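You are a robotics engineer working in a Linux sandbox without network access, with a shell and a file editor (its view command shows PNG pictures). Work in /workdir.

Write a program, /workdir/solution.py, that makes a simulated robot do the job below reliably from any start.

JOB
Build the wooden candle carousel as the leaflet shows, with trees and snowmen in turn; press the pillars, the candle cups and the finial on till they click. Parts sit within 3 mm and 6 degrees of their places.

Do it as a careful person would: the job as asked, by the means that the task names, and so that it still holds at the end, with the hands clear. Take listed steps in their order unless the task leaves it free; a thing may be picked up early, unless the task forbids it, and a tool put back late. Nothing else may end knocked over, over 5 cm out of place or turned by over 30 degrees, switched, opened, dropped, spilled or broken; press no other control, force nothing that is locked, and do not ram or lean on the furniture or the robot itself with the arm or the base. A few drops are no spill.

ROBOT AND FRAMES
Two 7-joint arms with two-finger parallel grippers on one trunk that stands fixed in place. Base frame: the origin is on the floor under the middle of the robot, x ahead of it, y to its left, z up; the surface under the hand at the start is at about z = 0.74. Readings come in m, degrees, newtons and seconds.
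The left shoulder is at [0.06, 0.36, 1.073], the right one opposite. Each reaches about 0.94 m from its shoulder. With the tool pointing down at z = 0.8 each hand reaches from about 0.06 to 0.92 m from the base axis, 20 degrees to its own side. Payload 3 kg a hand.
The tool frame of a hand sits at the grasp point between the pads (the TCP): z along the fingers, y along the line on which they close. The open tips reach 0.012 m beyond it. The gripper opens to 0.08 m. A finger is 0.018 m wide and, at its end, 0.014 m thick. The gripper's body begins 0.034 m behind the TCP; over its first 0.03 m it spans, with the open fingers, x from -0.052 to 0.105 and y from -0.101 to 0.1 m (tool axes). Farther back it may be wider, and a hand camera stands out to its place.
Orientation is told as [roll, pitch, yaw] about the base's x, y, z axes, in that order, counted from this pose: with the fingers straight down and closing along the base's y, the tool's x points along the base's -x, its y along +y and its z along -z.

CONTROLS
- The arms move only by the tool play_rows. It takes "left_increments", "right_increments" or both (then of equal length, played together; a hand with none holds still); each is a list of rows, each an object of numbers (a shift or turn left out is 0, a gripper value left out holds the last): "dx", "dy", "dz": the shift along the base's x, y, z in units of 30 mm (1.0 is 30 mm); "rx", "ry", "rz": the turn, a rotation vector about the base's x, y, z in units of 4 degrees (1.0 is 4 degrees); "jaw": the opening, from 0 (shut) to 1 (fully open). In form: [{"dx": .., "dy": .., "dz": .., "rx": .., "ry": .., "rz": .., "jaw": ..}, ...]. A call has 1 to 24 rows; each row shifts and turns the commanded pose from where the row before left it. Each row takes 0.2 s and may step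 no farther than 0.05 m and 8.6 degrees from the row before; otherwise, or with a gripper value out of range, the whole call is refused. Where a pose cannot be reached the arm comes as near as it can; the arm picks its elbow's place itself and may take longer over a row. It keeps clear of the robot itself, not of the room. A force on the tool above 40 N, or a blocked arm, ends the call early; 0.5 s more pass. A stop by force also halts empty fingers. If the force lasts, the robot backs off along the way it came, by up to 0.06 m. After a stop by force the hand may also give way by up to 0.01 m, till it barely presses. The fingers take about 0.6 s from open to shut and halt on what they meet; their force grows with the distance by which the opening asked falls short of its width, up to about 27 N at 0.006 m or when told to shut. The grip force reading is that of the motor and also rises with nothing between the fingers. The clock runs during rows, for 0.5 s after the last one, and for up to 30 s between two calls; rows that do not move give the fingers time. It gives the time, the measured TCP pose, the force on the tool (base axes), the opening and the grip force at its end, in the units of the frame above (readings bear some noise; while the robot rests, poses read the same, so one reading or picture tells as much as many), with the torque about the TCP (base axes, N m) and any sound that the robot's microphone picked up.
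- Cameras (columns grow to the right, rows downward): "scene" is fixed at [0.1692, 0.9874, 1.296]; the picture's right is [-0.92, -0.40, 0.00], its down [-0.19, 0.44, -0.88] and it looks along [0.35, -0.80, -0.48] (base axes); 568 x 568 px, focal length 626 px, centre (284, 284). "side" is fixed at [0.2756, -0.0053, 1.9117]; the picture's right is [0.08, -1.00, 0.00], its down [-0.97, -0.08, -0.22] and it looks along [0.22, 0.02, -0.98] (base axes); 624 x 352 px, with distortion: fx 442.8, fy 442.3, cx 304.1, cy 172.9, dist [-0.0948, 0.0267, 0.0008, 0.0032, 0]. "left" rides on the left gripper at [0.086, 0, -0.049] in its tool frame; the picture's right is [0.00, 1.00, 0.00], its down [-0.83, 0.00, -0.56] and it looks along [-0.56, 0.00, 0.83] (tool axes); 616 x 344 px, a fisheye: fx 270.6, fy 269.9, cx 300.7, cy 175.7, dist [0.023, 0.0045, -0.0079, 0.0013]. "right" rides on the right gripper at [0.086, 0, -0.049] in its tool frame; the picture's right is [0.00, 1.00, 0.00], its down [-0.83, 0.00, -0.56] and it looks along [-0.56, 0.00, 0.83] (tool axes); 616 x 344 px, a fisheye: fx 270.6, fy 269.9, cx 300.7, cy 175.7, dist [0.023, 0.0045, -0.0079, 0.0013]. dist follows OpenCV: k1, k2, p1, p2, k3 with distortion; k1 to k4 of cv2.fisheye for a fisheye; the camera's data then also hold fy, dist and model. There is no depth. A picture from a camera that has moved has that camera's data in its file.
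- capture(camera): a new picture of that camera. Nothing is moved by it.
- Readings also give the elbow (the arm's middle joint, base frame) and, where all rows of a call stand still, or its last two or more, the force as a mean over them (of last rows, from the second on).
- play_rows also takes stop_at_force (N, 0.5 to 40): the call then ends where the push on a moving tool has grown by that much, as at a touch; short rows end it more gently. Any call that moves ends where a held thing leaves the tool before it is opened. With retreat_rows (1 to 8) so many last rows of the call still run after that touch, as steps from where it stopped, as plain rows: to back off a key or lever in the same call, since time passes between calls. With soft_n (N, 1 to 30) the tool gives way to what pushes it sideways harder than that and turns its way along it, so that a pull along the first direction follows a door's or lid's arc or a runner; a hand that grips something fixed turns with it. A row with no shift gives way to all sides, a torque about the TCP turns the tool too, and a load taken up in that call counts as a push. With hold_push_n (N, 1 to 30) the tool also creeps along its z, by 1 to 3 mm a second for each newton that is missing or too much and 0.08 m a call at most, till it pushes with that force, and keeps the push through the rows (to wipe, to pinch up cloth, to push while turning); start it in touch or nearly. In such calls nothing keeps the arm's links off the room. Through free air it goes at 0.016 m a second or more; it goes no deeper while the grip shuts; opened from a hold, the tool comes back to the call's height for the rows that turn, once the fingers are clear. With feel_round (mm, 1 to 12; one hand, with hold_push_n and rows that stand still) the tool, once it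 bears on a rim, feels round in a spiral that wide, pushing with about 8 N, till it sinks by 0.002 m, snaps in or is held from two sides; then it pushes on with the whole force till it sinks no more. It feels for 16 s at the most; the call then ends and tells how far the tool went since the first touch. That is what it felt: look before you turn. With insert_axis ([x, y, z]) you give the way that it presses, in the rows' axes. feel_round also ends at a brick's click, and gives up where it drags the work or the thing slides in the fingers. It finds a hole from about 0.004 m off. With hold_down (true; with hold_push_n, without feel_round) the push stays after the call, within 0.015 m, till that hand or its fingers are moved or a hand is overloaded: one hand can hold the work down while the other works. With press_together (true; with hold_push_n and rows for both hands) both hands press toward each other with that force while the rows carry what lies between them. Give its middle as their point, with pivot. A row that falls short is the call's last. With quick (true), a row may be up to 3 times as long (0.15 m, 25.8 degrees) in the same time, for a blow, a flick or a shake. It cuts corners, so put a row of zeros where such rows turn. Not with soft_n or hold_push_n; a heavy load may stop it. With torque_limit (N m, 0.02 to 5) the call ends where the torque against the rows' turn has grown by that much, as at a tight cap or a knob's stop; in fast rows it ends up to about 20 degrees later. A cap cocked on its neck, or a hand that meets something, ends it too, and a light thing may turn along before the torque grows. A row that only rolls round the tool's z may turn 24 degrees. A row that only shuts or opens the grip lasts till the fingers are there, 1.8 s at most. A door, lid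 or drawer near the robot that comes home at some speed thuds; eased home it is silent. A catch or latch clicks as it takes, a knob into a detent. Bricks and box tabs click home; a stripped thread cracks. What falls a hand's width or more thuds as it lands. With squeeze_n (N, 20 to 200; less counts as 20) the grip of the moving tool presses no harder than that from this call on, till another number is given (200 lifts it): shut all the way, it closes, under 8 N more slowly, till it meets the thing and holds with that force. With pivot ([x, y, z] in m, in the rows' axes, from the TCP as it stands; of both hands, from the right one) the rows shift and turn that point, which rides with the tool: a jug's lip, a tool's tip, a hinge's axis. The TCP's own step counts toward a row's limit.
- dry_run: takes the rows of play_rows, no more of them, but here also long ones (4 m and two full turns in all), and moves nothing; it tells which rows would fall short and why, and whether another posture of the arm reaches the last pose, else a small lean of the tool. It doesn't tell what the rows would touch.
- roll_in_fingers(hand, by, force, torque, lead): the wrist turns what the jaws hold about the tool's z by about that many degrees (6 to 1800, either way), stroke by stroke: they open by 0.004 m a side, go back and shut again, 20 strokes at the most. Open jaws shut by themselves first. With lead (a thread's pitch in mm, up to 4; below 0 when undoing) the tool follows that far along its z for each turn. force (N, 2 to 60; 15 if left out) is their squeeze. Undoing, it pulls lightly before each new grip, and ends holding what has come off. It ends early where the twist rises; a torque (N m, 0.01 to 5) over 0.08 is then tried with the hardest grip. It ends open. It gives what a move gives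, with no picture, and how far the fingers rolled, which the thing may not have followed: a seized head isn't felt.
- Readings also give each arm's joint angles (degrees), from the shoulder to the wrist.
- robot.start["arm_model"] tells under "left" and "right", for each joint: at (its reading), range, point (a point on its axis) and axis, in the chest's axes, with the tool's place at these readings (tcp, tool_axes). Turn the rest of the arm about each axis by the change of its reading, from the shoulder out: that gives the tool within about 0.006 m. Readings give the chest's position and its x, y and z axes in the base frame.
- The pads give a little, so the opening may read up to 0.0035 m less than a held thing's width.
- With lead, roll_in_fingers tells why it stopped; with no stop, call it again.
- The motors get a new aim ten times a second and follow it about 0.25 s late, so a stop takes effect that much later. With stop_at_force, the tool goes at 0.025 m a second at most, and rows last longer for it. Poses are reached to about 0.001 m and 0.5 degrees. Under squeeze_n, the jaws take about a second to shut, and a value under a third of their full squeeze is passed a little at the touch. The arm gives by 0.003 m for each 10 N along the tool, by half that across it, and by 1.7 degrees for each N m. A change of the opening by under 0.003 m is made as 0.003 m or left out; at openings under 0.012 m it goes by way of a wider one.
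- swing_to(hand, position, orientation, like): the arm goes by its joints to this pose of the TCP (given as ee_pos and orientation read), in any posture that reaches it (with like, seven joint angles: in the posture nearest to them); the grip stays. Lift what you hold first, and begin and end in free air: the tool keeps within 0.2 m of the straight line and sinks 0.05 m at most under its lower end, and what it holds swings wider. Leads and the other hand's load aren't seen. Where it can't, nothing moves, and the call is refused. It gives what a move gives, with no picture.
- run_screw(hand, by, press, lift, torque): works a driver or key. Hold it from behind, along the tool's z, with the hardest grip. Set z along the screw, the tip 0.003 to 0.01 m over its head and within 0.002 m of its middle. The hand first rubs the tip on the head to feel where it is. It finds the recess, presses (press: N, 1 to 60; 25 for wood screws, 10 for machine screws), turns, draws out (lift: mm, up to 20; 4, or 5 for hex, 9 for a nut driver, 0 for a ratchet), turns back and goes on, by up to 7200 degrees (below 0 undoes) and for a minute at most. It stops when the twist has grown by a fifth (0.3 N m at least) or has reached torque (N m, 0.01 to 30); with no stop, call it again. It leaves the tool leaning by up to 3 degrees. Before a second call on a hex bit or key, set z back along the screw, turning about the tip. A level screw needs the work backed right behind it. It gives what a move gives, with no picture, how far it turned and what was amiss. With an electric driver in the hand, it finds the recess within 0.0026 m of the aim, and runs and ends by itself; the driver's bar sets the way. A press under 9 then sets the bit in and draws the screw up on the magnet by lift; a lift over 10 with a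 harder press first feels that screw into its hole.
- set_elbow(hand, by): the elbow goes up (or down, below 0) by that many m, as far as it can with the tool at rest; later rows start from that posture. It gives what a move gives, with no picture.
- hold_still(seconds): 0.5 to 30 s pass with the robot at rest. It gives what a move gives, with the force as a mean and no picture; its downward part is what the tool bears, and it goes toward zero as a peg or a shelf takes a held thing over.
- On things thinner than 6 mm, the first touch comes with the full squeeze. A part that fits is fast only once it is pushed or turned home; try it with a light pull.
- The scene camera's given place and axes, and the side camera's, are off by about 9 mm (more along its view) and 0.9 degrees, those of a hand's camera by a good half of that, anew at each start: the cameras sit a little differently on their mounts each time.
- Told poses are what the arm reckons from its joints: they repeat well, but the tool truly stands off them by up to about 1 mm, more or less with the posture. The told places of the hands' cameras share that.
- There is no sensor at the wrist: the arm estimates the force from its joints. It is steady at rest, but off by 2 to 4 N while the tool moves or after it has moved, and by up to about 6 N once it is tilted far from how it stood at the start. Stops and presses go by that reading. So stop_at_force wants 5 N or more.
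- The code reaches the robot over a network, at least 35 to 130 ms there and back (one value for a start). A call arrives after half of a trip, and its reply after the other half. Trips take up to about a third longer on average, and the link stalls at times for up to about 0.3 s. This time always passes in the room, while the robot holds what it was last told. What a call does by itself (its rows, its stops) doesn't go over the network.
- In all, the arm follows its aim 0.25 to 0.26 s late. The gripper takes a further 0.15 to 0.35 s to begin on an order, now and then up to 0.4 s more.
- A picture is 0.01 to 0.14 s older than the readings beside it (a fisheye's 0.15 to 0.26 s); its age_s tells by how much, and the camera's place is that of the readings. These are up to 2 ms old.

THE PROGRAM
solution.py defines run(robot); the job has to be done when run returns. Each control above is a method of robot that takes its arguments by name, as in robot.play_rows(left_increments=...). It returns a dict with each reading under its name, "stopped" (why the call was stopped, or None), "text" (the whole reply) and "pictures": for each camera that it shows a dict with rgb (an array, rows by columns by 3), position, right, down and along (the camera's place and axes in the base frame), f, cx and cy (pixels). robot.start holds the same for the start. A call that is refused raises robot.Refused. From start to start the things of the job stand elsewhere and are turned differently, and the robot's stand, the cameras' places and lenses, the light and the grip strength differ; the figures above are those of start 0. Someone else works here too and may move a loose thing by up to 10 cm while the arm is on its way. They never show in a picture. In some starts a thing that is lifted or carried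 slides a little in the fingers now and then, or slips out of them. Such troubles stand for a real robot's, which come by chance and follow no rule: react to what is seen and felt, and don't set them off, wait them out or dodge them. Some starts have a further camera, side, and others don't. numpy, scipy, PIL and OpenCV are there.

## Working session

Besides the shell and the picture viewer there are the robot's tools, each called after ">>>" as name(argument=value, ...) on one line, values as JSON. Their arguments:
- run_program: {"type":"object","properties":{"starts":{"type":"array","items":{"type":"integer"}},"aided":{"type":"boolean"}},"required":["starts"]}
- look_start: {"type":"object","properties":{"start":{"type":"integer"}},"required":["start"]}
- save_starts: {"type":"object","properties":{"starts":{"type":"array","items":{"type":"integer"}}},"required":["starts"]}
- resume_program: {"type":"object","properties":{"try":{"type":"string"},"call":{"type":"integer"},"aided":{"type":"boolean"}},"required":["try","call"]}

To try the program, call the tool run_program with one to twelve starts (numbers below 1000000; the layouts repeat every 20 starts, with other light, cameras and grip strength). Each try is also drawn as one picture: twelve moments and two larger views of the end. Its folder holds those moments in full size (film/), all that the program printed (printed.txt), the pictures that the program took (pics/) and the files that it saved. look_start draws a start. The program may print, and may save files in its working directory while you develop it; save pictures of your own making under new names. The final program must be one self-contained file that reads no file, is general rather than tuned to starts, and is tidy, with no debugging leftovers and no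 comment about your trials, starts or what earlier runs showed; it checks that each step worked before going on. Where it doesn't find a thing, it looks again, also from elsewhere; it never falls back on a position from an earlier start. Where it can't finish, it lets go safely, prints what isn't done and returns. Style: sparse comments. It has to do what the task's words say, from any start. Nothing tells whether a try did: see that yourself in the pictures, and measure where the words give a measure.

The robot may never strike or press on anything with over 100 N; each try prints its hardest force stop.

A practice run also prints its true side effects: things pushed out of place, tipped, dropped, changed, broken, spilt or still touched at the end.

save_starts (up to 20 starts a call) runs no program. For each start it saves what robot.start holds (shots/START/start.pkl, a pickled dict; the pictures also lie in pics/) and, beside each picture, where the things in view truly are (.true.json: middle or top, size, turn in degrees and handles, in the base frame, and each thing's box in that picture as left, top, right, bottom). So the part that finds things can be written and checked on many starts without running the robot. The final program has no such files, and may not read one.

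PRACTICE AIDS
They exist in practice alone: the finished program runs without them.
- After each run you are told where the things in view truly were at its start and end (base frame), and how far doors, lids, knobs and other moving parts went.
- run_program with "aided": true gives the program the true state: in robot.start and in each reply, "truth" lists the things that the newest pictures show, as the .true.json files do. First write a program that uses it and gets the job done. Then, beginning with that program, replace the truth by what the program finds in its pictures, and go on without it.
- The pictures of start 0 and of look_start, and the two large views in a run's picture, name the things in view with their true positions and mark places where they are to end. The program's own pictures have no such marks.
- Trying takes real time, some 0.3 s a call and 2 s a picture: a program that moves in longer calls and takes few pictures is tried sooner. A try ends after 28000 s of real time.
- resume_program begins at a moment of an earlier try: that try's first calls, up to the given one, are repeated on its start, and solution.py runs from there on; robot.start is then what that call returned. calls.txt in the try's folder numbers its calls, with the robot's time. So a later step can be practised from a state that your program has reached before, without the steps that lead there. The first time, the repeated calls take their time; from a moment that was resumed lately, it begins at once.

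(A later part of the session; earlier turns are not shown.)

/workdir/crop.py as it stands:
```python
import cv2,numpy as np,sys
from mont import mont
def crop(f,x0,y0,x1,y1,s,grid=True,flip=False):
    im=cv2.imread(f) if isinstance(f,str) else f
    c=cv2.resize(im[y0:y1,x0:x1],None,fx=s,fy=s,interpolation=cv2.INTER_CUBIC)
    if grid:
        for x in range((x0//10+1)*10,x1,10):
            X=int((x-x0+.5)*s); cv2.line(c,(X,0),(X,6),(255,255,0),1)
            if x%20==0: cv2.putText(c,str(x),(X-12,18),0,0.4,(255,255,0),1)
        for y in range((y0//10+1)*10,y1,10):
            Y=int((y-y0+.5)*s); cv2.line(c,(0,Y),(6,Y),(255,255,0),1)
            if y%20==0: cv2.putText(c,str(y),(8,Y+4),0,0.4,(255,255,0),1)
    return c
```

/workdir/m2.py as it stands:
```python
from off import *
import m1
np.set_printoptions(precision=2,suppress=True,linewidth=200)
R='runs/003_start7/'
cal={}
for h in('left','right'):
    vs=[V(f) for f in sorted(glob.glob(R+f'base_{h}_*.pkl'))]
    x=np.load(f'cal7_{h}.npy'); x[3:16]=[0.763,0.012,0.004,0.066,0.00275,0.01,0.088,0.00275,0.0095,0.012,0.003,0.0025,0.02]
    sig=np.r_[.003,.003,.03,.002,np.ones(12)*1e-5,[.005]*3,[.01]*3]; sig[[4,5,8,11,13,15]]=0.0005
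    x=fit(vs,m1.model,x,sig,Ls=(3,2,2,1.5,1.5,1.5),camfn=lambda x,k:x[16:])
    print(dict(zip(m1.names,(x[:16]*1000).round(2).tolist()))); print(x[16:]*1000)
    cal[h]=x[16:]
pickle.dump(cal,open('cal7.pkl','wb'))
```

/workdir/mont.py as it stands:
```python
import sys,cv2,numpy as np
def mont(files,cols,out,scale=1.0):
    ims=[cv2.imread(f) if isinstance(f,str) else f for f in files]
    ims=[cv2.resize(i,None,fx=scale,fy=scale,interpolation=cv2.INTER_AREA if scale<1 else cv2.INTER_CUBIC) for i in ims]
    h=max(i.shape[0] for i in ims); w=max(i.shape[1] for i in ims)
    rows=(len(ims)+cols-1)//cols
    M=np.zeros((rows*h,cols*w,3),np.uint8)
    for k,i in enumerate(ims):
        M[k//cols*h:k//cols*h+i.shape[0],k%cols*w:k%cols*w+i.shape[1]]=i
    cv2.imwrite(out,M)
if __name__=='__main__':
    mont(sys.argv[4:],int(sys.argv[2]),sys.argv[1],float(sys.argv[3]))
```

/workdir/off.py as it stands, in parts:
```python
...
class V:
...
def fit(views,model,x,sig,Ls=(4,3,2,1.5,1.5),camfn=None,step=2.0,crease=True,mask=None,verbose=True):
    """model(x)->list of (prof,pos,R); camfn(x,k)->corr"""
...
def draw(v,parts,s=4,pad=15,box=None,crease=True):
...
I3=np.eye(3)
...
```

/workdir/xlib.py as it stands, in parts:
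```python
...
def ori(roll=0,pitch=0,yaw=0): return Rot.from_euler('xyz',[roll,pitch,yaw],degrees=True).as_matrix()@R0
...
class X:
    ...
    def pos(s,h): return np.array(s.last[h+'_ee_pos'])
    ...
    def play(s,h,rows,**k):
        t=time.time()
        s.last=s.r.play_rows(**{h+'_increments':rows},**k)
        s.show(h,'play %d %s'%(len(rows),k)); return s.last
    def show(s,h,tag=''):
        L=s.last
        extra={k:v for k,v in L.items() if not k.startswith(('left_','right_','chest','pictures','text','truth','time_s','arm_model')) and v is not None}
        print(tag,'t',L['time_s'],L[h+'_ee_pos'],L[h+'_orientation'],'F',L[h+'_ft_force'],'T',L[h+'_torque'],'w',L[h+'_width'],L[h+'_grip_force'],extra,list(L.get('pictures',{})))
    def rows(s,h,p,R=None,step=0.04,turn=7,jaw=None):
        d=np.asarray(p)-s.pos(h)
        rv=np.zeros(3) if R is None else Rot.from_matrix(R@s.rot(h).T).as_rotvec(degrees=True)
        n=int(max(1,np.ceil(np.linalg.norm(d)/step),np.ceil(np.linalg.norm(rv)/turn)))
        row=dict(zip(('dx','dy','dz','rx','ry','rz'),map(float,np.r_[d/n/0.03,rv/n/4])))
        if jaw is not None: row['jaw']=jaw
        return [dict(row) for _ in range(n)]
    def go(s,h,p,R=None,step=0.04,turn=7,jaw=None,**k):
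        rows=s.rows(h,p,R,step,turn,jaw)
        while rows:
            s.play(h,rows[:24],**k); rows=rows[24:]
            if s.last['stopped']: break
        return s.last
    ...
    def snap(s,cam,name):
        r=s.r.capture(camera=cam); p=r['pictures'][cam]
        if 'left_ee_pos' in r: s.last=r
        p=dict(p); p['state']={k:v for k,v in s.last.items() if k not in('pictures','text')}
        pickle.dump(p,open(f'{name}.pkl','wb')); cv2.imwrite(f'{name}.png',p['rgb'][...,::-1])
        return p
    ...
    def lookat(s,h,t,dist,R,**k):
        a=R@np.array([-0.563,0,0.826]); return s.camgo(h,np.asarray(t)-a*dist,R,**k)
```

View /workdir/v/a.jpg

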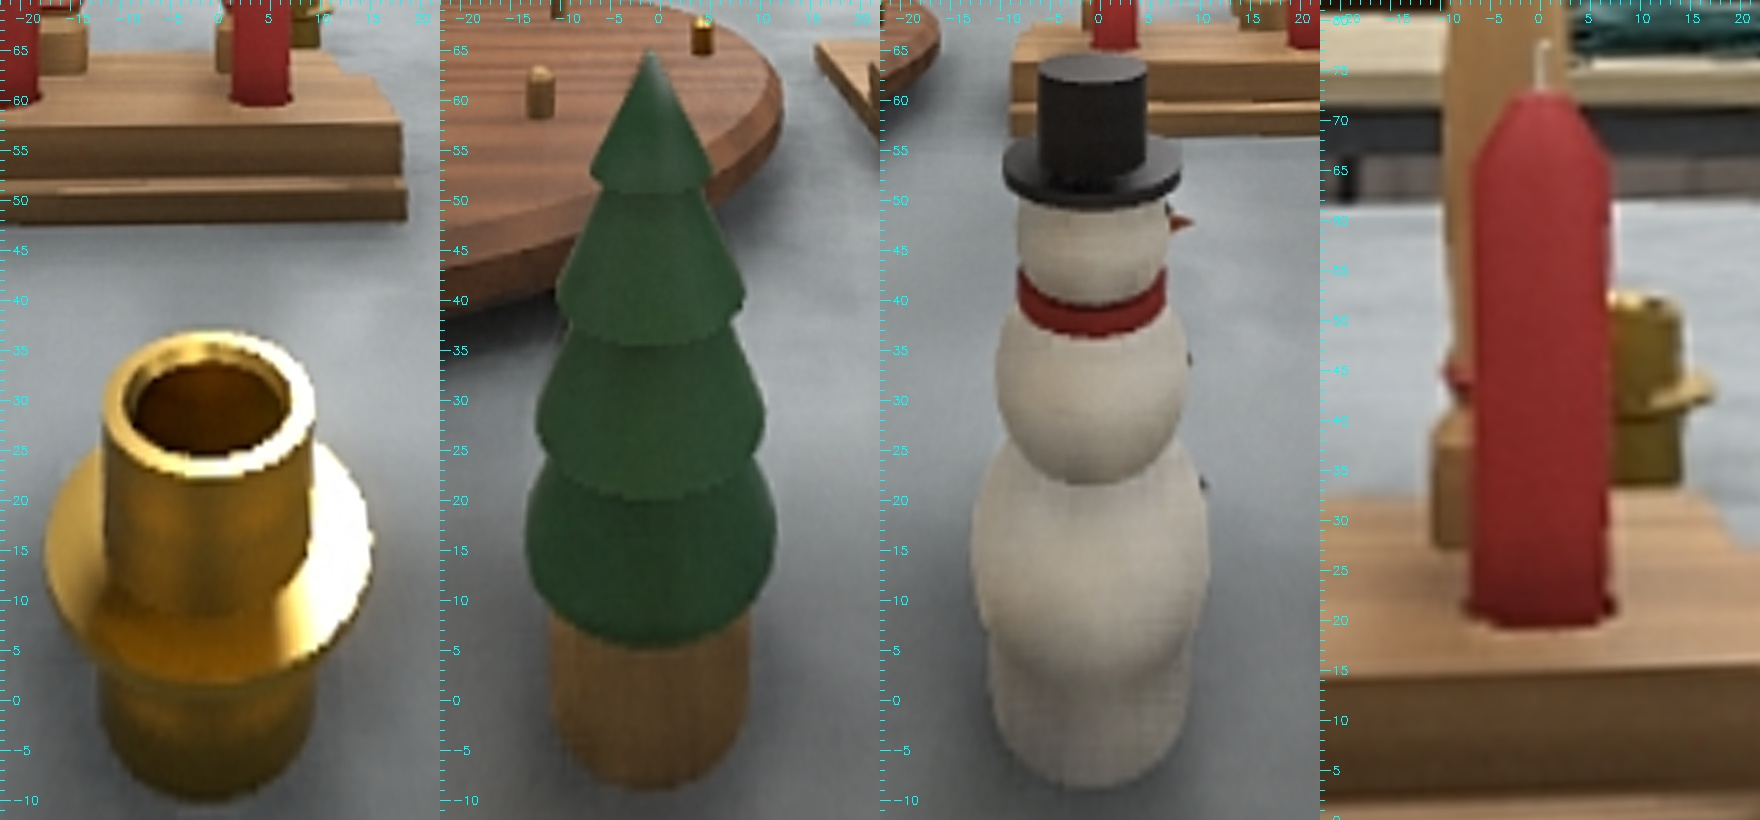

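View /workdir/v/b.jpg

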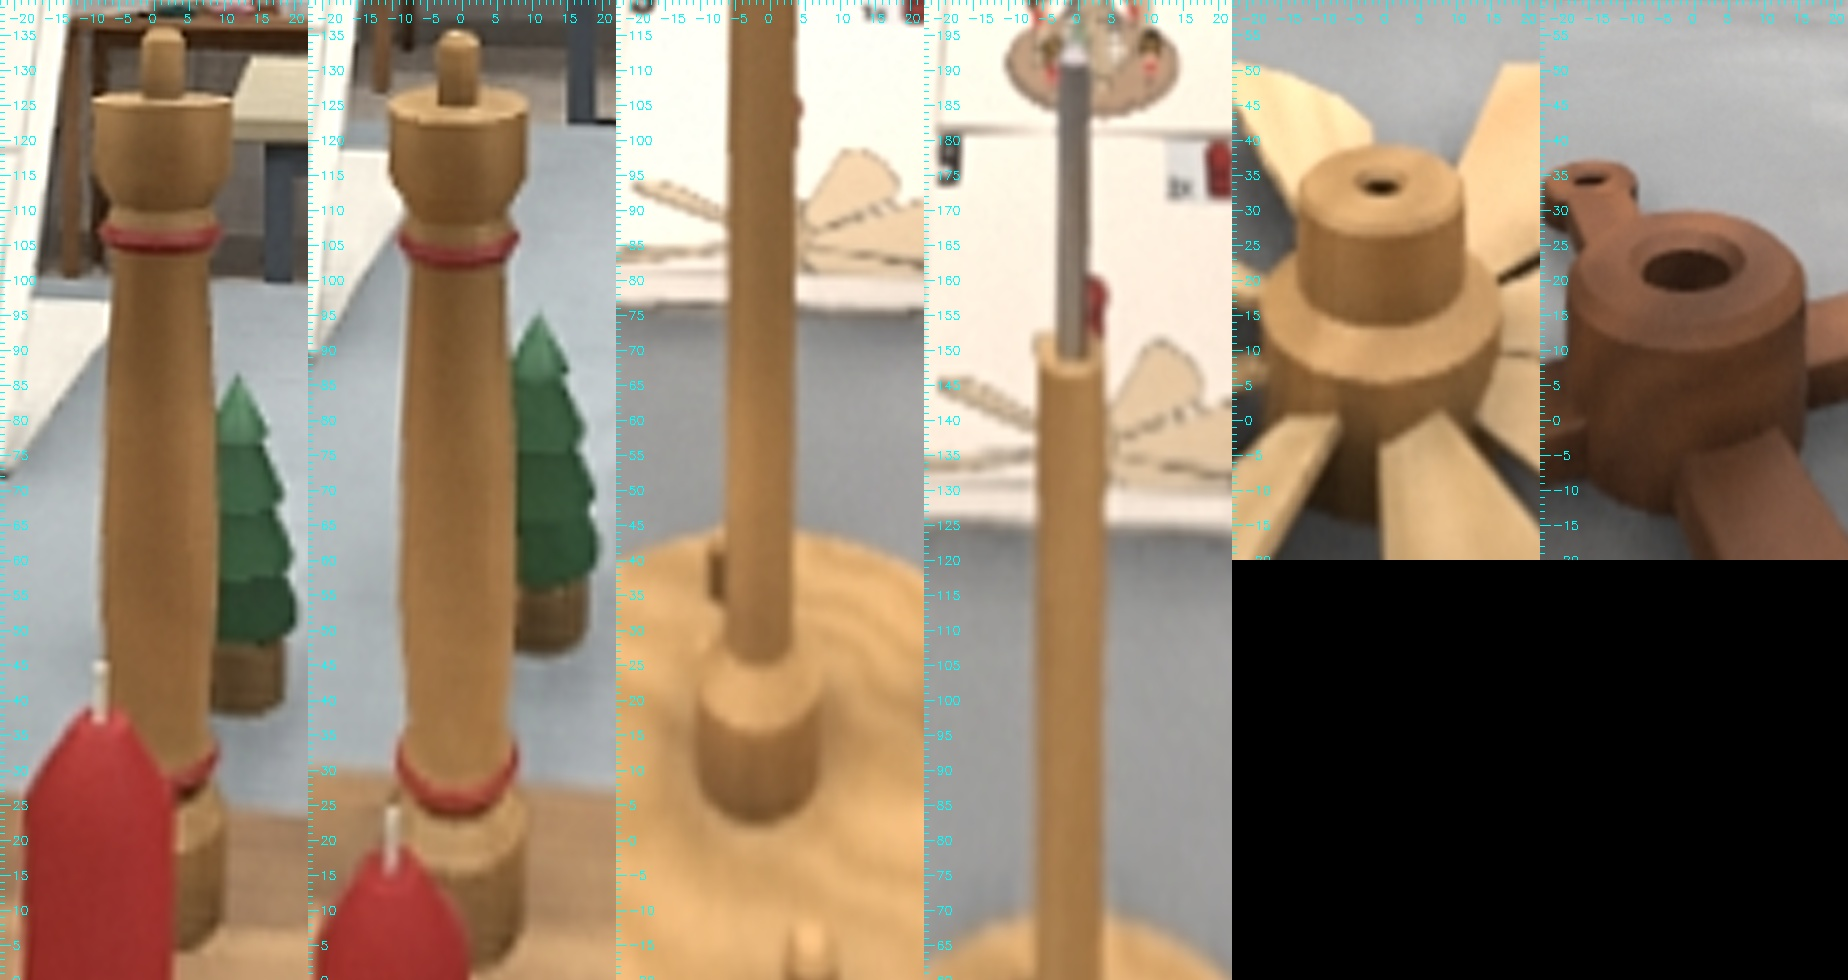

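```bash
cd /workdir; python3 - <<'E'
s=open('xlib.py').read()
s=s.replace("""if not k.startswith(('left_','right_','chest'""","""if not k.startswith(('left_','right_','left j','right j','stops so','chest'""")
s=s.replace("""        rows=s.rows(h,p,R,step,turn,jaw)
""","""        rows=s.rows(h,p,R,step,turn,jaw)+[{'dx':0.0}]*settle
""").replace("turn=7,jaw=None,**k):","turn=7,jaw=None,settle=2,**k):")
open('xlib.py','w').write(s)
E
cat xlib.py > solution.py; cat >> solution.py <<'E'
def run(robot):
    x=X(robot)
    T={}
    for t in robot.start['truth']: T.setdefault(t['name'],[]).append(np.array(t['centre']))
    B=T['carousel base'][0]; B[2]=0.762
    h='right'
    x.go(h,[0.5,-0.2,1.0],ori(),settle=0)
    for i in range(3): x.last=robot.hold_still(seconds=0.5); x.show(h,'hold')
    x.play(h,[{'dx':0.0}])
    for d in (0.0002,0.0002,0.0002,0.0005,0.0005,-0.0005,-0.0005,0.001,-0.001,0.002,-0.003):
        x.play(h,[{'dx':d/0.03}]); print('  dx',d)
    for d in (0.0003,0.0003,-0.0006,0.001,-0.001):
        x.play(h,[{'dy':d/0.03},{'dx':0.}]); print('  dy',d)
    for i in range(3):
        x.play(h,[{'dy':1.0}]*3+[{'dx':0.}]*2);x.play(h,[{'dy':-1.0}]*3+[{'dx':0.}]*2)
    for i in range(3):
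        x.play(h,[{'dz':1.0}]*2+[{'dz':0.3},{'dz':0.03}]);x.play(h,[{'dz':-1.0}]*2+[{'dz':-0.3},{'dz':-0.03}])
    r=robot.dry_run(right_increments=[{'dx':20.0}]); print(r)
    r=robot.dry_run(right_increments=[{'rz':-20.0},{'rz':-20.0},{'rz':-10.0}]); print(r)
    r=robot.dry_run(right_increments=[{'dz':-2.0}]); print(r)
    x.go('right',[0.45,-0.35,1.1])
    k=0
    for h in ('left','right'):
        if h=='right':
            x.go('left',x.pos('left')*[1,1,0]+[0,0,1.05],ori()); x.go('left',[0.45,0.55,1.1]); x.go('right',[0.55,0.1,1.05])
        for yaw,pitch,dist in ((0,0,0.25),(0,-20,0.2),(0,25,0.17),(-45,0,0.22),(-65,0,0.27),(0,10,0.35),(45,0,0.25),(100,0,0.27),(0,0,0.3)):
            x.lookat(h,B,dist,ori(0,pitch,yaw)); x.snap(h,f'base_{h}_{k:02d}'); k+=1
    h='right'
    for n in ('candle cup','wooden fir tree','wooden snowman'):
        t=min(T[n],key=lambda p:p[0])
        x.go(h,[t[0],t[1],0.92],ori())
        for i,(yaw,pitch,dist) in enumerate(((0,15,0.13),(60,0,0.13),(-40,0,0.13),(-20,-25,0.13))):
            x.lookat(h,t,dist,ori(0,pitch,yaw)); x.snap(h,n.split()[-1]+str(i))
    x.go(h,[0.42,0.05,0.92],ori(0,0,0))
    for i,(yaw,pitch,dist) in enumerate(((0,20,0.15),(90,0,0.15),(110,-15,0.15))):
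        x.lookat(h,[0.40,0.09,0.75],dist,ori(0,pitch,yaw)); x.snap(h,'finial'+str(i))
    x.go(h,[0.5,-0.1,1.0],ori())
    for i,(t,d,p,y) in enumerate((([0.63,-0.17,0.83],0.15,-25,0),([0.63,-0.19,0.82],0.17,-25,70),([0.63,-0.08,0.8],0.25,15,0),([0.6,-0.175,0.79],0.14,-20,30))):
        x.lookat(h,t,d,ori(0,p,y)); x.snap(h,f'rack{i}')
    x.go(h,[0.5,-0.2,1.0],ori())
    h='left'
    tt=T['carousel turntable'][0]
    x.go(h,[0.6,0.4,1.05],ori())
    for i,(z,pitch,dist,yaw) in enumerate(((0.9,-25,0.17,0),(0.85,-25,0.22,-60),(0.8,-20,0.2,0),(0.76,-25,0.18,-20))):
        x.lookat(h,[tt[0],tt[1],z],dist,ori(0,pitch,yaw)); x.snap(h,f'tt_{i}')
    x.go(h,[0.58,0.4,1.05],ori())
    fr=T['carousel top frame'][0]
    x.go(h,[fr[0]-0.05,fr[1],1.05],ori())
    for i,(pitch,dist,yaw) in enumerate(((20,0.17,0),(0,0.16,40),(-25,0.15,-20))):
        x.lookat(h,fr,dist,ori(0,pitch,yaw)); x.snap(h,f'frame_{i}')
    x.go(h,x.pos(h)+[-0.02,0,0.2])
    fr=T['carousel fan'][0]
    for i,(pitch,dist,yaw) in enumerate(((25,0.2,0),(0,0.18,60),(-25,0.17,-100))):
        x.lookat(h,fr,dist,ori(0,pitch,yaw)); x.snap(h,f'fan_{i}')
    x.go(h,x.pos(h)+[0,0,0.2])
E
```

```text
(no output)
```

>>> run_program(starts=[7], aided=true)

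```text
start 7: the program ran to its end; ended at 197 s after 146 calls; force stops 0; side effects: none; picture: runs/004_start7/film.png
truly, at the start (base frame, m): carousel base middle [0.605, 0.172, 0.761], turned 93.0 degrees; carousel turntable middle [0.711, 0.374, 0.835], turned 100.0 degrees; wooden snowman middle [0.776, 0.173, 0.77], turned -165.0 degrees; red candle middle [0.593, 0.007, 0.779], turned -89.0 degrees; wooden fir tree middle [0.729, -0.061, 0.771], turned 170.0 degrees; red candle middle [0.594, -0.053, 0.779], turned -89.0 degrees; wooden snowman middle [0.421, 0.015, 0.77], turned 5.0 degrees; red candle middle [0.594, -0.113, 0.779], turned -89.0 degrees; wooden fir tree middle [0.461, 0.101, 0.771], turned 11.0 degrees; red candle middle [0.595, -0.173, 0.779], turned -89.0 degrees; carousel top frame middle [0.706, 0.555, 0.751], turned -27.0 degrees; carousel fan middle [0.47, 0.464, 0.757], turned -167.0 degrees; carousel pillar middle [0.657, 0.008, 0.81], turned -89.0 degrees; candle cup middle [0.504, -0.066, 0.754], turned 52.0 degrees; carousel pillar middle [0.658, -0.052, 0.81], turned -89.0 degrees; candle cup middle [0.477, -0.161, 0.754], turned 82.0 degrees
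truly, at the end (base frame, m): carousel base middle [0.605, 0.172, 0.761], turned 93.0 degrees; carousel turntable middle [0.711, 0.374, 0.835], turned 100.0 degrees; wooden snowman middle [0.776, 0.173, 0.77], turned -165.0 degrees; red candle middle [0.593, 0.007, 0.779], turned -89.0 degrees; wooden fir tree middle [0.729, -0.061, 0.771], turned 170.0 degrees; red candle middle [0.594, -0.053, 0.779], turned -89.0 degrees; wooden snowman middle [0.421, 0.015, 0.77], turned 5.0 degrees; red candle middle [0.594, -0.113, 0.779], turned -89.0 degrees; wooden fir tree middle [0.461, 0.101, 0.771], turned 11.0 degrees; red candle middle [0.595, -0.173, 0.779], turned -89.0 degrees; carousel top frame middle [0.706, 0.555, 0.751], turned -27.0 degrees; carousel fan middle [0.47, 0.464, 0.757], turned -167.0 degrees; carousel pillar middle [0.657, 0.008, 0.81], turned -89.0 degrees; candle cup middle [0.504, -0.066, 0.754], turned 52.0 degrees; carousel pillar middle [0.658, -0.052, 0.81], turned -89.0 degrees; candle cup middle [0.477, -0.161, 0.754], turned 82.0 degrees
0.15, 0.21, -0.31] w 0.0799 0.1 {} []
play 13 {} t 148.9 [0.6137, -0.2354, 0.8985] [-0.2, -24.9, 69.9] F [0.7, 0.4, -0.2] T [0.35, 0.27, -0.06] w 0.0799 0.0 {} []
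play 14 {} t 152.3 [0.6175, -0.0802, 0.9662] [0.3, 15.0, 0.4] F [-0.3, -0.5, 0.8] T [0.24, 0.07, -0.14] w 0.0799 0.2 {} []
play 9 {} t 154.8 [0.5858, -0.183, 0.8558] [0.2, -20.0, 29.8] F [0.8, -1.0, -0.5] T [0.39, 0.43, -0.13] w 0.0799 0.1 {} []
play 8 {} t 157.1 [0.4999, -0.2003, 1.0] [0.0, -0.1, 0.2] F [0.7, 0.3, 0.1] T [0.33, 0.23, -0.34] w 0.0799 0.0 {} []
play 8 {} t 159.4 [0.6003, 0.3997, 1.0494] [0.0, 0.1, -0.1] F [-1.0, 0.7, -1.6] T [-0.12, -0.19, 0.15] w 0.0799 0.1 {} []
play 6 {} t 161.2 [0.6636, 0.3742, 0.9791] [0.0, -25.1, 0.0] F [-0.2, 2.5, -0.1] T [-0.34, -0.04, 0.07] w 0.0799 0.0 {} []
play 11 {} t 164.0 [0.6643, 0.4528, 0.9536] [0.1, -24.8, -59.7] F [-1.6, 1.1, -0.9] T [-0.09, -0.2, 0.3] w 0.0799 0.0 {} []
play 11 {} t 166.8 [0.6472, 0.3738, 0.9004] [-0.3, -20.2, 0.0] F [-1.6, 1.4, -0.5] T [-0.05, -0.07, 0.04] w 0.0799 0.1 {} []
play 5 {} t 168.5 [0.6583, 0.3934, 0.8443] [0.2, -24.9, -20.0] F [1.5, 1.0, -0.8] T [-0.04, -0.08, 0.04] w 0.0799 0.0 {} []
play 8 {} t 170.7 [0.579, 0.4004, 1.0499] [-0.3, -0.1, -0.1] F [-3.4, -1.3, 1.0] T [-0.04, -0.35, 0.06] w 0.0799 0.1 {} []
play 7 {} t 172.7 [0.6568, 0.5539, 1.05] [0.2, -0.1, -0.3] F [-1.9, -0.4, -0.5] T [0.19, -0.28, -0.02] w 0.0799 0.0 {} []
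play 8 {} t 174.9 [0.7281, 0.5553, 0.8394] [0.1, 20.2, 0.3] F [-1.2, 1.7, -0.5] T [-0.34, -0.04, -0.15] w 0.0799 0.0 {} []
play 9 {} t 177.4 [0.703, 0.5524, 0.8356] [0.0, 0.0, 40.1] F [1.0, 0.5, 0.4] T [-0.08, 0.02, 0.0] w 0.0799 0.1 {} []
play 12 {} t 180.4 [0.6779, 0.5661, 0.8197] [0.4, -25.1, -20.1] F [0.0, 1.8, -1.5] T [-0.36, -0.11, 0.22] w 0.0799 0.0 {} []
play 8 {} t 182.7 [0.658, 0.5654, 1.0192] [0.0, -25.0, -20.3] F [0.3, 0.4, 0.0] T [-0.03, -0.06, 0.03] w 0.0799 0.0 {} []
play 10 {} t 185.3 [0.4944, 0.4635, 0.8732] [0.4, 24.7, 0.2] F [-1.3, -0.1, -0.9] T [-0.06, 0.08, -0.11] w 0.0799 0.0 {} []
play 12 {} t 188.3 [0.4628, 0.4503, 0.8566] [-0.3, 0.2, 59.7] F [0.1, 1.4, -1.1] T [-0.21, 0.17, 0.16] w 0.0799 0.0 {} []
play 24 {} t 193.7 [0.4791, 0.5105, 0.8357] [-0.1, -24.8, -99.7] F [-1.5, 0.5, -2.6] T [-0.25, -0.11, 0.24] w 0.0799 0.0 {} []
play 1 {} t 194.5 [0.479, 0.5105, 0.8358] [-0.1, -24.8, -99.6] F [-1.3, 0.8, -2.4] T [-0.26, -0.08, 0.25] w 0.0799 0.0 {} []
play 8 {} t 196.8 [0.4788, 0.5114, 1.0353] [-0.1, -24.8, -99.6] F [-0.4, 1.9, -1.0] T [-0.38, -0.04, 0.12] w 0.0799 0.1 {} []
```

```bash
cd /workdir; head -52 runs/004_start7/printed.txt | cut -c1-600; grep -n "stopped'\|reach" runs/004_start7/printed.txt | cut -c1-300
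```

```text
play 4 {} t 1.4 [0.4994, -0.2005, 0.9998] [0.0, -0.2, 0.0] F [0.0, 0.2, 0.3] T [0.32, 0.12, -0.13] w 0.0799 0.1 {} []
hold t 2.4 [0.4998, -0.2006, 0.9999] [0.0, 0.0, 0.0] F [-0.2, 0.4, 0.2] T [0.33, 0.1, -0.12] w 0.0799 0.0 {} []
hold t 3.5 [0.4998, -0.2006, 1.0] [0.0, 0.0, 0.0] F [-0.2, 0.3, 0.2] T [0.33, 0.1, -0.12] w 0.0799 0.1 {} []
hold t 4.5 [0.4998, -0.2006, 0.9999] [0.0, 0.0, 0.0] F [-0.1, 0.3, 0.3] T [0.32, 0.11, -0.12] w 0.0799 0.1 {} []
play 1 {} t 5.3 [0.4998, -0.2006, 0.9999] [0.0, 0.0, 0.0] F [-0.1, 0.3, 0.3] T [0.34, 0.11, -0.12] w 0.0799 0.0 {} []
play 1 {} t 6.1 [0.4998, -0.2006, 1.0] [0.0, 0.0, 0.0] F [-0.1, 0.3, 0.3] T [0.33, 0.1, -0.12] w 0.0799 0.1 {} []
  dx 0.0002
play 1 {} t 6.9 [0.4998, -0.2006, 1.0] [0.0, 0.0, 0.0] F [-0.1, 0.3, 0.3] T [0.34, 0.11, -0.12] w 0.0799 0.0 {} []
  dx 0.0002
play 1 {} t 7.6 [0.5005, -0.2005, 1.0] [0.0, 0.0, 0.0] F [-0.3, 0.5, 0.5] T [0.29, 0.06, -0.12] w 0.0799 0.1 {} []
  dx 0.0002
play 1 {} t 8.4 [0.5005, -0.2006, 1.0] [0.0, 0.0, 0.0] F [-0.1, 0.5, 0.5] T [0.29, 0.08, -0.13] w 0.0799 0.1 {} []
  dx 0.0005
play 1 {} t 9.2 [0.5013, -0.1998, 1.0003] [0.0, 0.0, 0.0] F [-0.2, 0.8, 0.4] T [0.14, 0.13, -0.1] w 0.0799 0.1 {} []
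  dx 0.0005
play 1 {} t 10.0 [0.5012, -0.1999, 1.0002] [0.0, 0.0, 0.0] F [-0.2, 0.8, 0.2] T [0.14, 0.14, -0.11] w 0.0799 0.1 {} []
  dx -0.0005
play 1 {} t 10.7 [0.5003, -0.2005, 1.0001] [0.0, 0.0, 0.0] F [0.0, 0.3, 0.3] T [0.28, 0.14, -0.17] w 0.0799 0.1 {} []
  dx -0.0005
play 1 {} t 11.5 [0.5011, -0.1999, 1.0] [0.0, 0.0, 0.0] F [0.4, 0.3, 0.0] T [0.18, 0.12, -0.16] w 0.0799 0.0 {} []
  dx 0.001
play 1 {} t 12.3 [0.5003, -0.2003, 1.0] [0.0, 0.0, 0.0] F [0.8, -0.1, -0.2] T [0.28, 0.16, -0.21] w 0.0799 0.0 {} []
  dx -0.001
play 1 {} t 13.1 [0.5025, -0.2003, 1.0003] [0.0, 0.0, 0.0] F [1.0, -0.2, 0.8] T [0.34, 0.19, -0.23] w 0.0799 0.1 {} []
  dx 0.002
play 1 {} t 13.8 [0.4994, -0.2004, 0.9997] [0.0, 0.0, 0.0] F [0.7, -0.3, 0.0] T [0.31, 0.21, -0.27] w 0.0799 0.0 {} []
  dx -0.003
play 2 {} t 14.8 [0.4995, -0.2004, 0.9998] [0.0, 0.0, 0.0] F [0.7, -0.2, 0.0] T [0.32, 0.21, -0.28] w 0.0799 0.1 {} []
  dy 0.0003
play 2 {} t 15.8 [0.4988, -0.1997, 0.9999] [0.0, 0.0, 0.0] F [0.2, -0.1, -0.2] T [0.34, 0.19, -0.22] w 0.0799 0.0 {} []
  dy 0.0003
play 2 {} t 16.7 [0.4994, -0.2004, 1.0001] [0.0, 0.0, 0.0] F [0.0, -0.7, -0.6] T [0.33, 0.2, -0.24] w 0.0799 0.0 {} []
  dy -0.0006
play 2 {} t 17.7 [0.4989, -0.1996, 1.0] [0.0, 0.0, 0.0] F [0.5, -0.9, -0.3] T [0.35, 0.26, -0.27] w 0.0799 0.0 {} []
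  dy 0.001
play 2 {} t 18.7 [0.4994, -0.2005, 1.0001] [0.0, 0.0, 0.0] F [0.1, -0.6, -0.7] T [0.38, 0.28, -0.18] w 0.0799 0.0 {} []
  dy -0.001
play 5 {} t 20.2 [0.4989, -0.1098, 1.0] [0.0, 0.0, 0.0] F [0.3, 0.7, 1.1] T [0.18, 0.11, -0.06] w 0.0799 0.1 {} []
play 5 {} t 21.8 [0.4989, -0.2003, 1.0003] [0.0, 0.0, 0.0] F [1.1, -0.6, 0.1] T [0.24, 0.5, -0.32] w 0.0799 0.0 {} []
play 5 {} t 23.4 [0.4992, -0.1102, 1.0005] [0.0, 0.0, -0.1] F [-0.9, 0.4, 0.0] T [0.18, -0.01, -0.14] w 0.0799 0.1 {} []
play 5 {} t 25.0 [0.4994, -0.2002, 1.0001] [0.0, 0.0, 0.0] F [0.9, 1.1, -0.4] T [0.31, 0.19, -0.04] w 0.0799 0.1 {} []
play 5 {} t 26.6 [0.499, -0.1101, 1.0003] [0.0, 0.0, 0.0] F [0.4, -0.3, -0.1] T [0.21, 0.0, -0.02] w 0.0799 0.0 {} []
play 5 {} t 28.1 [0.499, -0.2003, 1.0004] [0.0, 0.0, 0.0] F [-0.4, 0.1, -0.2] T [0.14, 0.25, -0.05] w 0.0799 0.0 {} []
play 4 {} t 29.5 [0.4992, -0.1999, 1.0705] [0.0, 0.0, 0.0] F [0.2, 0.0, 0.2] T [0.33, 0.21, -0.31] w 0.0799 0.1 {} []
play 4 {} t 30.9 [0.4996, -0.2004, 1.0002] [0.0, 0.0, 0.0] F [-0.4, 1.0, 0.0] T [0.14, 0.05, -0.08] w 0.0799 0.1 {} []
play 4 {} t 32.2 [0.4992, -0.2003, 1.0699] [0.0, 0.0, 0.0] F [-0.4, -0.2, -0.9] T [0.31, 0.03, 0.01] w 0.0799 0.3 {} []
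play 4 {} t 33.6 [0.4997, -0.2004, 0.9995] [0.0, 0.0, 0.0] F [-0.6, -0.1, -0.4] T [0.32, 0.04, -0.15] w 0.0799 0.1 {} []
play 4 {} t 35.0 [0.4992, -0.2003, 1.0701] [0.0, 0.0, 0.0] F [0.3, 0.0, -0.4] T [0.21, 0.17, -0.21] w 0.0799 0.1 {} []
play 4 {} t 36.4 [0.4993, -0.2002, 0.9997] [0.0, 0.0, 0.0] F [0.3, -0.5, 0.0] T [0.41, 0.14, -0.06] w 0.0799 0.1 {} []
{'stopped': None, 'text': 'right hand would fall short: row 1 (row 1: the arm is stretched; short by 0.261 m and 0.0 degrees; no clear posture reaches the last pose from here)', 'right hand would fall short': 'row 1 (row 1: the arm is stretched; short by 0.261 m and 0.0 degrees; no clear posture reaches the last pose from here)', 'truth': [{'name': 'carousel base', 'centre': [0.605, 0.172, 0.761], 'size': [0.216, 0.216, 0.043], 'yaw': 93.0, 'tilt': 0, 'foot_top_z': [0.74, 0.783]}, {'name': 'carousel turntable', 'centre': [0.711, 0.374, 0.835], 'size': [0.094, 0.094, 0.191], 'yaw': 100.0, 'tilt
{'stopped': None, 'text': 'right hand would fall short: row 2, 3 (row 2: joint 2, 7 at its end (1 is at the shoulder); short by 0.001 m and 9.0 degrees; another posture of the arm reaches the last pose)', 'right hand would fall short': 'row 2, 3 (row 2: joint 2, 7 at its end (1 is at the shoulder); short by 0.001 m and 9.0 degrees; another posture of the arm reaches the last pose)', 'truth': [{'name': 'carousel base', 'centre': [0.605, 0.172, 0.761], 'size': [0.216, 0.216, 0.043], 'yaw': 93.0, 'tilt': 0, 'foot_top_z': [0.74, 0.783]}, {'name': 'carousel turntable', 'centre': [0.711, 0.374, 0.83
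{'stopped': None, 'text': 'every row is in reach', 'every row is in reach': '', 'truth': [{'name': 'carousel base', 'centre': [0.605, 0.172, 0.761], 'size': [0.216, 0.216, 0.043], 'yaw': 93.0, 'tilt': 0, 'foot_top_z': [0.74, 0.783]}, {'name': 'carousel turntable', 'centre': [0.711, 0.374, 0.835], 'size': [0.094, 0.094, 0.191], 'yaw': 100.0, 'tilt': 0, 'foot_top_z': [0.74, 0.931]}, {'name': 'wooden snowman', 'centre': [0.776, 0.173, 0.77], 'size': [0.024, 0.024, 0.061], 'yaw': -165.0, 'tilt': 0, 'foot_top_z': [0.74, 0.801]}, {'name': 'red candle', 'centre': [0.593, 0.007, 0.779], 'size': [0.014
50:{'stopped': None, 'text': 'right hand would fall short: row 1 (row 1: the arm is stretched; short by 0.261 m and 0.0 degrees; no clear posture reaches the last pose from here)', 'right hand would fall short': 'row 1 (row 1: the arm is stretched; short by 0.261 m and 0.0 degrees; no clear posture 
51:{'stopped': None, 'text': 'right hand would fall short: row 2, 3 (row 2: joint 2, 7 at its end (1 is at the shoulder); short by 0.001 m and 9.0 degrees; another posture of the arm reaches the last pose)', 'right hand would fall short': 'row 2, 3 (row 2: joint 2, 7 at its end (1 is at the shoulder
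52:{'stopped': None, 'text': 'every row is in reach', 'every row is in reach': '', 'truth': [{'name': 'carousel base', 'centre': [0.605, 0.172, 0.761], 'size': [0.216, 0.216, 0.043], 'yaw': 93.0, 'tilt': 0, 'foot_top_z': [0.74, 0.783]}, {'name': 'carousel turntable', 'centre': [0.711, 0.374, 0.835],
68:play 9 {} t 74.9 [0.6127, 0.1722, 0.8518] [0.0, 14.4, 0.0] F [-0.3, 0.6, -0.5] T [0.21, 0.28, -0.1] w 0.0799 0.0 {'right hand out of reach, approached as far as the arm can': 'row 6 (row 6: the arm is stretched; short by 0.009 m and 4.0 degrees)'} []
```

```bash
cd /workdir; sed -i 's/003_start7/004_start7/' m2.py; python3 m2.py
cat > m3.py <<'E'
from off import *
np.set_printoptions(precision=1,suppress=True,linewidth=200)
R='runs/004_start7/'; cal=pickle.load(open('cal7.pkl','rb'))
r=lambda n:V(R+n+'.pkl',cal['right']); l=lambda n:V(R+n+'.pkl',cal['left'])
def ball(zc,rr,z0,z1,n=6):
    a=np.linspace(np.arcsin((z0-zc)/rr),np.arcsin((z1-zc)/rr),n); return [(rr*np.cos(t),zc+rr*np.sin(t)) for t in a]
M={
'cup':(lambda p:[(0,0),(p[0],0),(p[0],p[1]),(p[2],p[3]),(p[2],p[4]),(p[5],p[6]),(p[5],p[7]),(p[8],p[7]),(p[9],p[7]-1.2),(p[9],15),(0,15)],[10.5,12,16,13.5,15,10.5,14,28,8.7,7.5]),
'tree':(lambda p:[(0,0),(p[0],0),(p[0],p[1]),(p[2],p[1]),(p[3],p[4]),(p[5],p[4]),(p[6],p[7]),(p[8],p[7]),(p[9],p[10]),(p[11],p[10]),(0.1,p[12]),(0,p[12])],[10,14,12.5,8,26,11.5,6.5,38,9.5,4.5,50,6,62]),
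'snowman':(lambda p:[(0,0),(p[0],0),(p[0],p[1]-np.sqrt(p[2]**2-p[0]**2))]+ball(p[1],p[2],p[1]-np.sqrt(p[2]**2-p[0]**2)+1,p[1]+p[2]*0.82,6)+ball(p[3],p[4],p[3]-p[4]*0.62,p[3]+p[4]*0.72,6)+[(p[5],p[6]),(p[5],p[7])]+ball(p[8],p[9],p[8]-p[9]*.45,p[8]+p[9]*.6,4)+[(p[10],p[11]),(p[10],p[11]+1.2),(p[12],p[11]+1.2),(p[12],p[13]),(0,p[13])],[10,13.5,12,30.5,9.7,7.5,38,41,45,7.5,9,50.5,5.5,61]),
'candle':(lambda p:[(0,0),(p[0],0),(p[0],p[1]),(p[2],p[3]),(p[4],p[5]),(0,p[5])],[7,55,5,60,2.5,63]),
'pillar':(lambda p:[(0,0),(p[0],0),(p[0],p[1]),(p[2],p[3]),(p[4],p[5]),(p[6],p[7]),(p[8],p[9]),(p[10],p[11]),(p[12],p[13]),(p[14],p[15]),(p[16],p[17]),(p[18],p[19]),(p[18],p[20]),(p[21],p[20]),(p[21],p[22]-1),(p[21]-1,p[22]),(0,p[22])],[10,13,6.5,19,8.5,22,7,25,8.3,45,6.7,94,8.5,97,6.8,101,7,101.5,10,106,116,3,125]),
}
def run(name,vs,pos,free=1):
    f,p0=M[name]; n=len(p0)
    model=lambda x:[(np.array(f(x[3:]))/1000,x[:3],I3)]
    x=np.r_[pos,p0]; sig=np.r_[.002,.002,.001,np.ones(n)*1e-3]
    x=fit(vs,model,x,sig,Ls=(5,3,2)); sig[3:]=0.6*free; 
    x=fit(vs,model,x,sig,Ls=(2.5,2,1.5,1.5,1.5),step=1.2); print(name,x[:3]*1000,x[3:]); print(np.array(f(x[3:])).round(1).tolist())
    return [draw(v,model(x),5,8) for v in vs]
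if __name__=='__main__':
  a=run('cup',[r('cup%d'%i) for i in range(4)],(0.477,-0.161,0.74))+run('tree',[r('tree%d'%i) for i in range(4)],(0.461,0.101,0.74))+run('snowman',[r('snowman%d'%i) for i in range(4)],(0.421,0.015,0.74))
  mont(a,4,'v/a.jpg',0.8)
  a=run('candle',[r('rack%d'%i) for i in range(4)],(0.595,-0.173,0.748))+run('pillar',[r('rack%d'%i) for i in range(4)],(0.660,-0.172,0.748))
  mont(a,4,'v/b.jpg',0.8)
E
python3 m3.py
```

```text
n 5830 mad 0.26
{'x': 604.88, 'y': 172.49, 'yaw': 1620.39, 'ztop': 762.96, 'thick': 9.45, 'ch': 3.95, 'rw': 66.0, 'pr': 2.76, 'ph': 9.91, 'rb': 88.0, 'br': 2.75, 'bh': 9.49, 'wr': 12.0, 'wh': 3.08, 'cr': 2.51, 'chh': 20.7}
[ 2.19  3.64 10.31 -4.63  1.3  -3.44]
n 5656 mad 0.258
{'x': 605.66, 'y': 172.08, 'yaw': 1615.31, 'ztop': 761.96, 'thick': 10.03, 'ch': 4.01, 'rw': 66.0, 'pr': 2.76, 'ph': 9.8, 'rb': 88.0, 'br': 2.76, 'bh': 9.66, 'wr': 12.0, 'wh': 3.02, 'cr': 2.51, 'chh': 20.8}
[ 0.01  2.22 -1.15 -1.31  4.87  7.16]
n 1410 mad 0.409
n 2350 mad 0.295
cup [ 477.4 -160.4  740.9] [11.  12.  16.  14.8 14.8 10.5 15.  27.5  8.5  7.3]
[[0.0, 0.0], [11.0, 0.0], [11.0, 12.0], [16.0, 14.8], [16.0, 14.8], [10.5, 15.0], [10.5, 27.5], [8.5, 27.5], [7.3, 26.3], [7.3, 15.0], [0.0, 15.0]]
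n 777 mad 0.378
n 1314 mad 0.226
tree [461.  101.  740.8] [10.1 14.8 12.4  8.8 26.6 11.4  6.4 38.5  9.4  3.8 50.7  6.1 62.4]
[[0.0, 0.0], [10.1, 0.0], [10.1, 14.8], [12.4, 14.8], [8.8, 26.6], [11.4, 26.6], [6.4, 38.5], [9.4, 38.5], [3.8, 50.7], [6.1, 50.7], [0.1, 62.4], [0.0, 62.4]]
n 1208 mad 0.324
n 1962 mad 0.226
snowman [421.4  15.4 740.9] [10.1 13.8 11.9 30.5  9.8  7.5 37.9 41.7 44.2  7.8  9.  50.2  5.4 60.6]
[[0.0, 0.0], [10.1, 0.0], [10.1, 7.5], [10.7, 8.5], [11.7, 11.7], [11.9, 15.1], [11.0, 18.4], [9.3, 21.3], [6.8, 23.6], [7.7, 24.4], [9.1, 26.9], [9.8, 29.8], [9.6, 32.6], [8.6, 35.3], [6.8, 37.6], [7.5, 37.9], [7.5, 41.7], [7.0, 40.6], [7.8, 43.4], [7.5, 46.3], [6.3, 48.9], [9.0, 50.2], [9.0, 51.4], [5.4, 51.4], [5.4, 60.6], [0.0, 60.6]]
n 439 mad 0.345
n 731 mad 0.354
candle [ 594.7 -172.5  748.2] [ 6.9 55.9  5.  59.7  2.5 62.7]
[[0.0, 0.0], [6.9, 0.0], [6.9, 55.9], [5.0, 59.7], [2.5, 62.7], [0.0, 62.7]]
n 1002 mad 0.417
n 1812 mad 0.264
pillar [ 658.7 -172.2  747.9] [ 10.   13.7   6.8  18.1   8.9  22.    6.9  23.4   8.5  45.5   7.   94.3   8.8  96.    7.1 100.2   7.6 101.2  10.  105.6 115.1   2.9 124.6]
[[0.0, 0.0], [10.0, 0.0], [10.0, 13.7], [6.8, 18.1], [8.9, 22.0], [6.9, 23.4], [8.5, 45.5], [7.0, 94.3], [8.8, 96.0], [7.1, 100.2], [7.6, 101.2], [10.0, 105.6], [10.0, 115.1], [2.9, 115.1], [2.9, 123.6], [1.9, 124.6], [0.0, 124.6]]
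```

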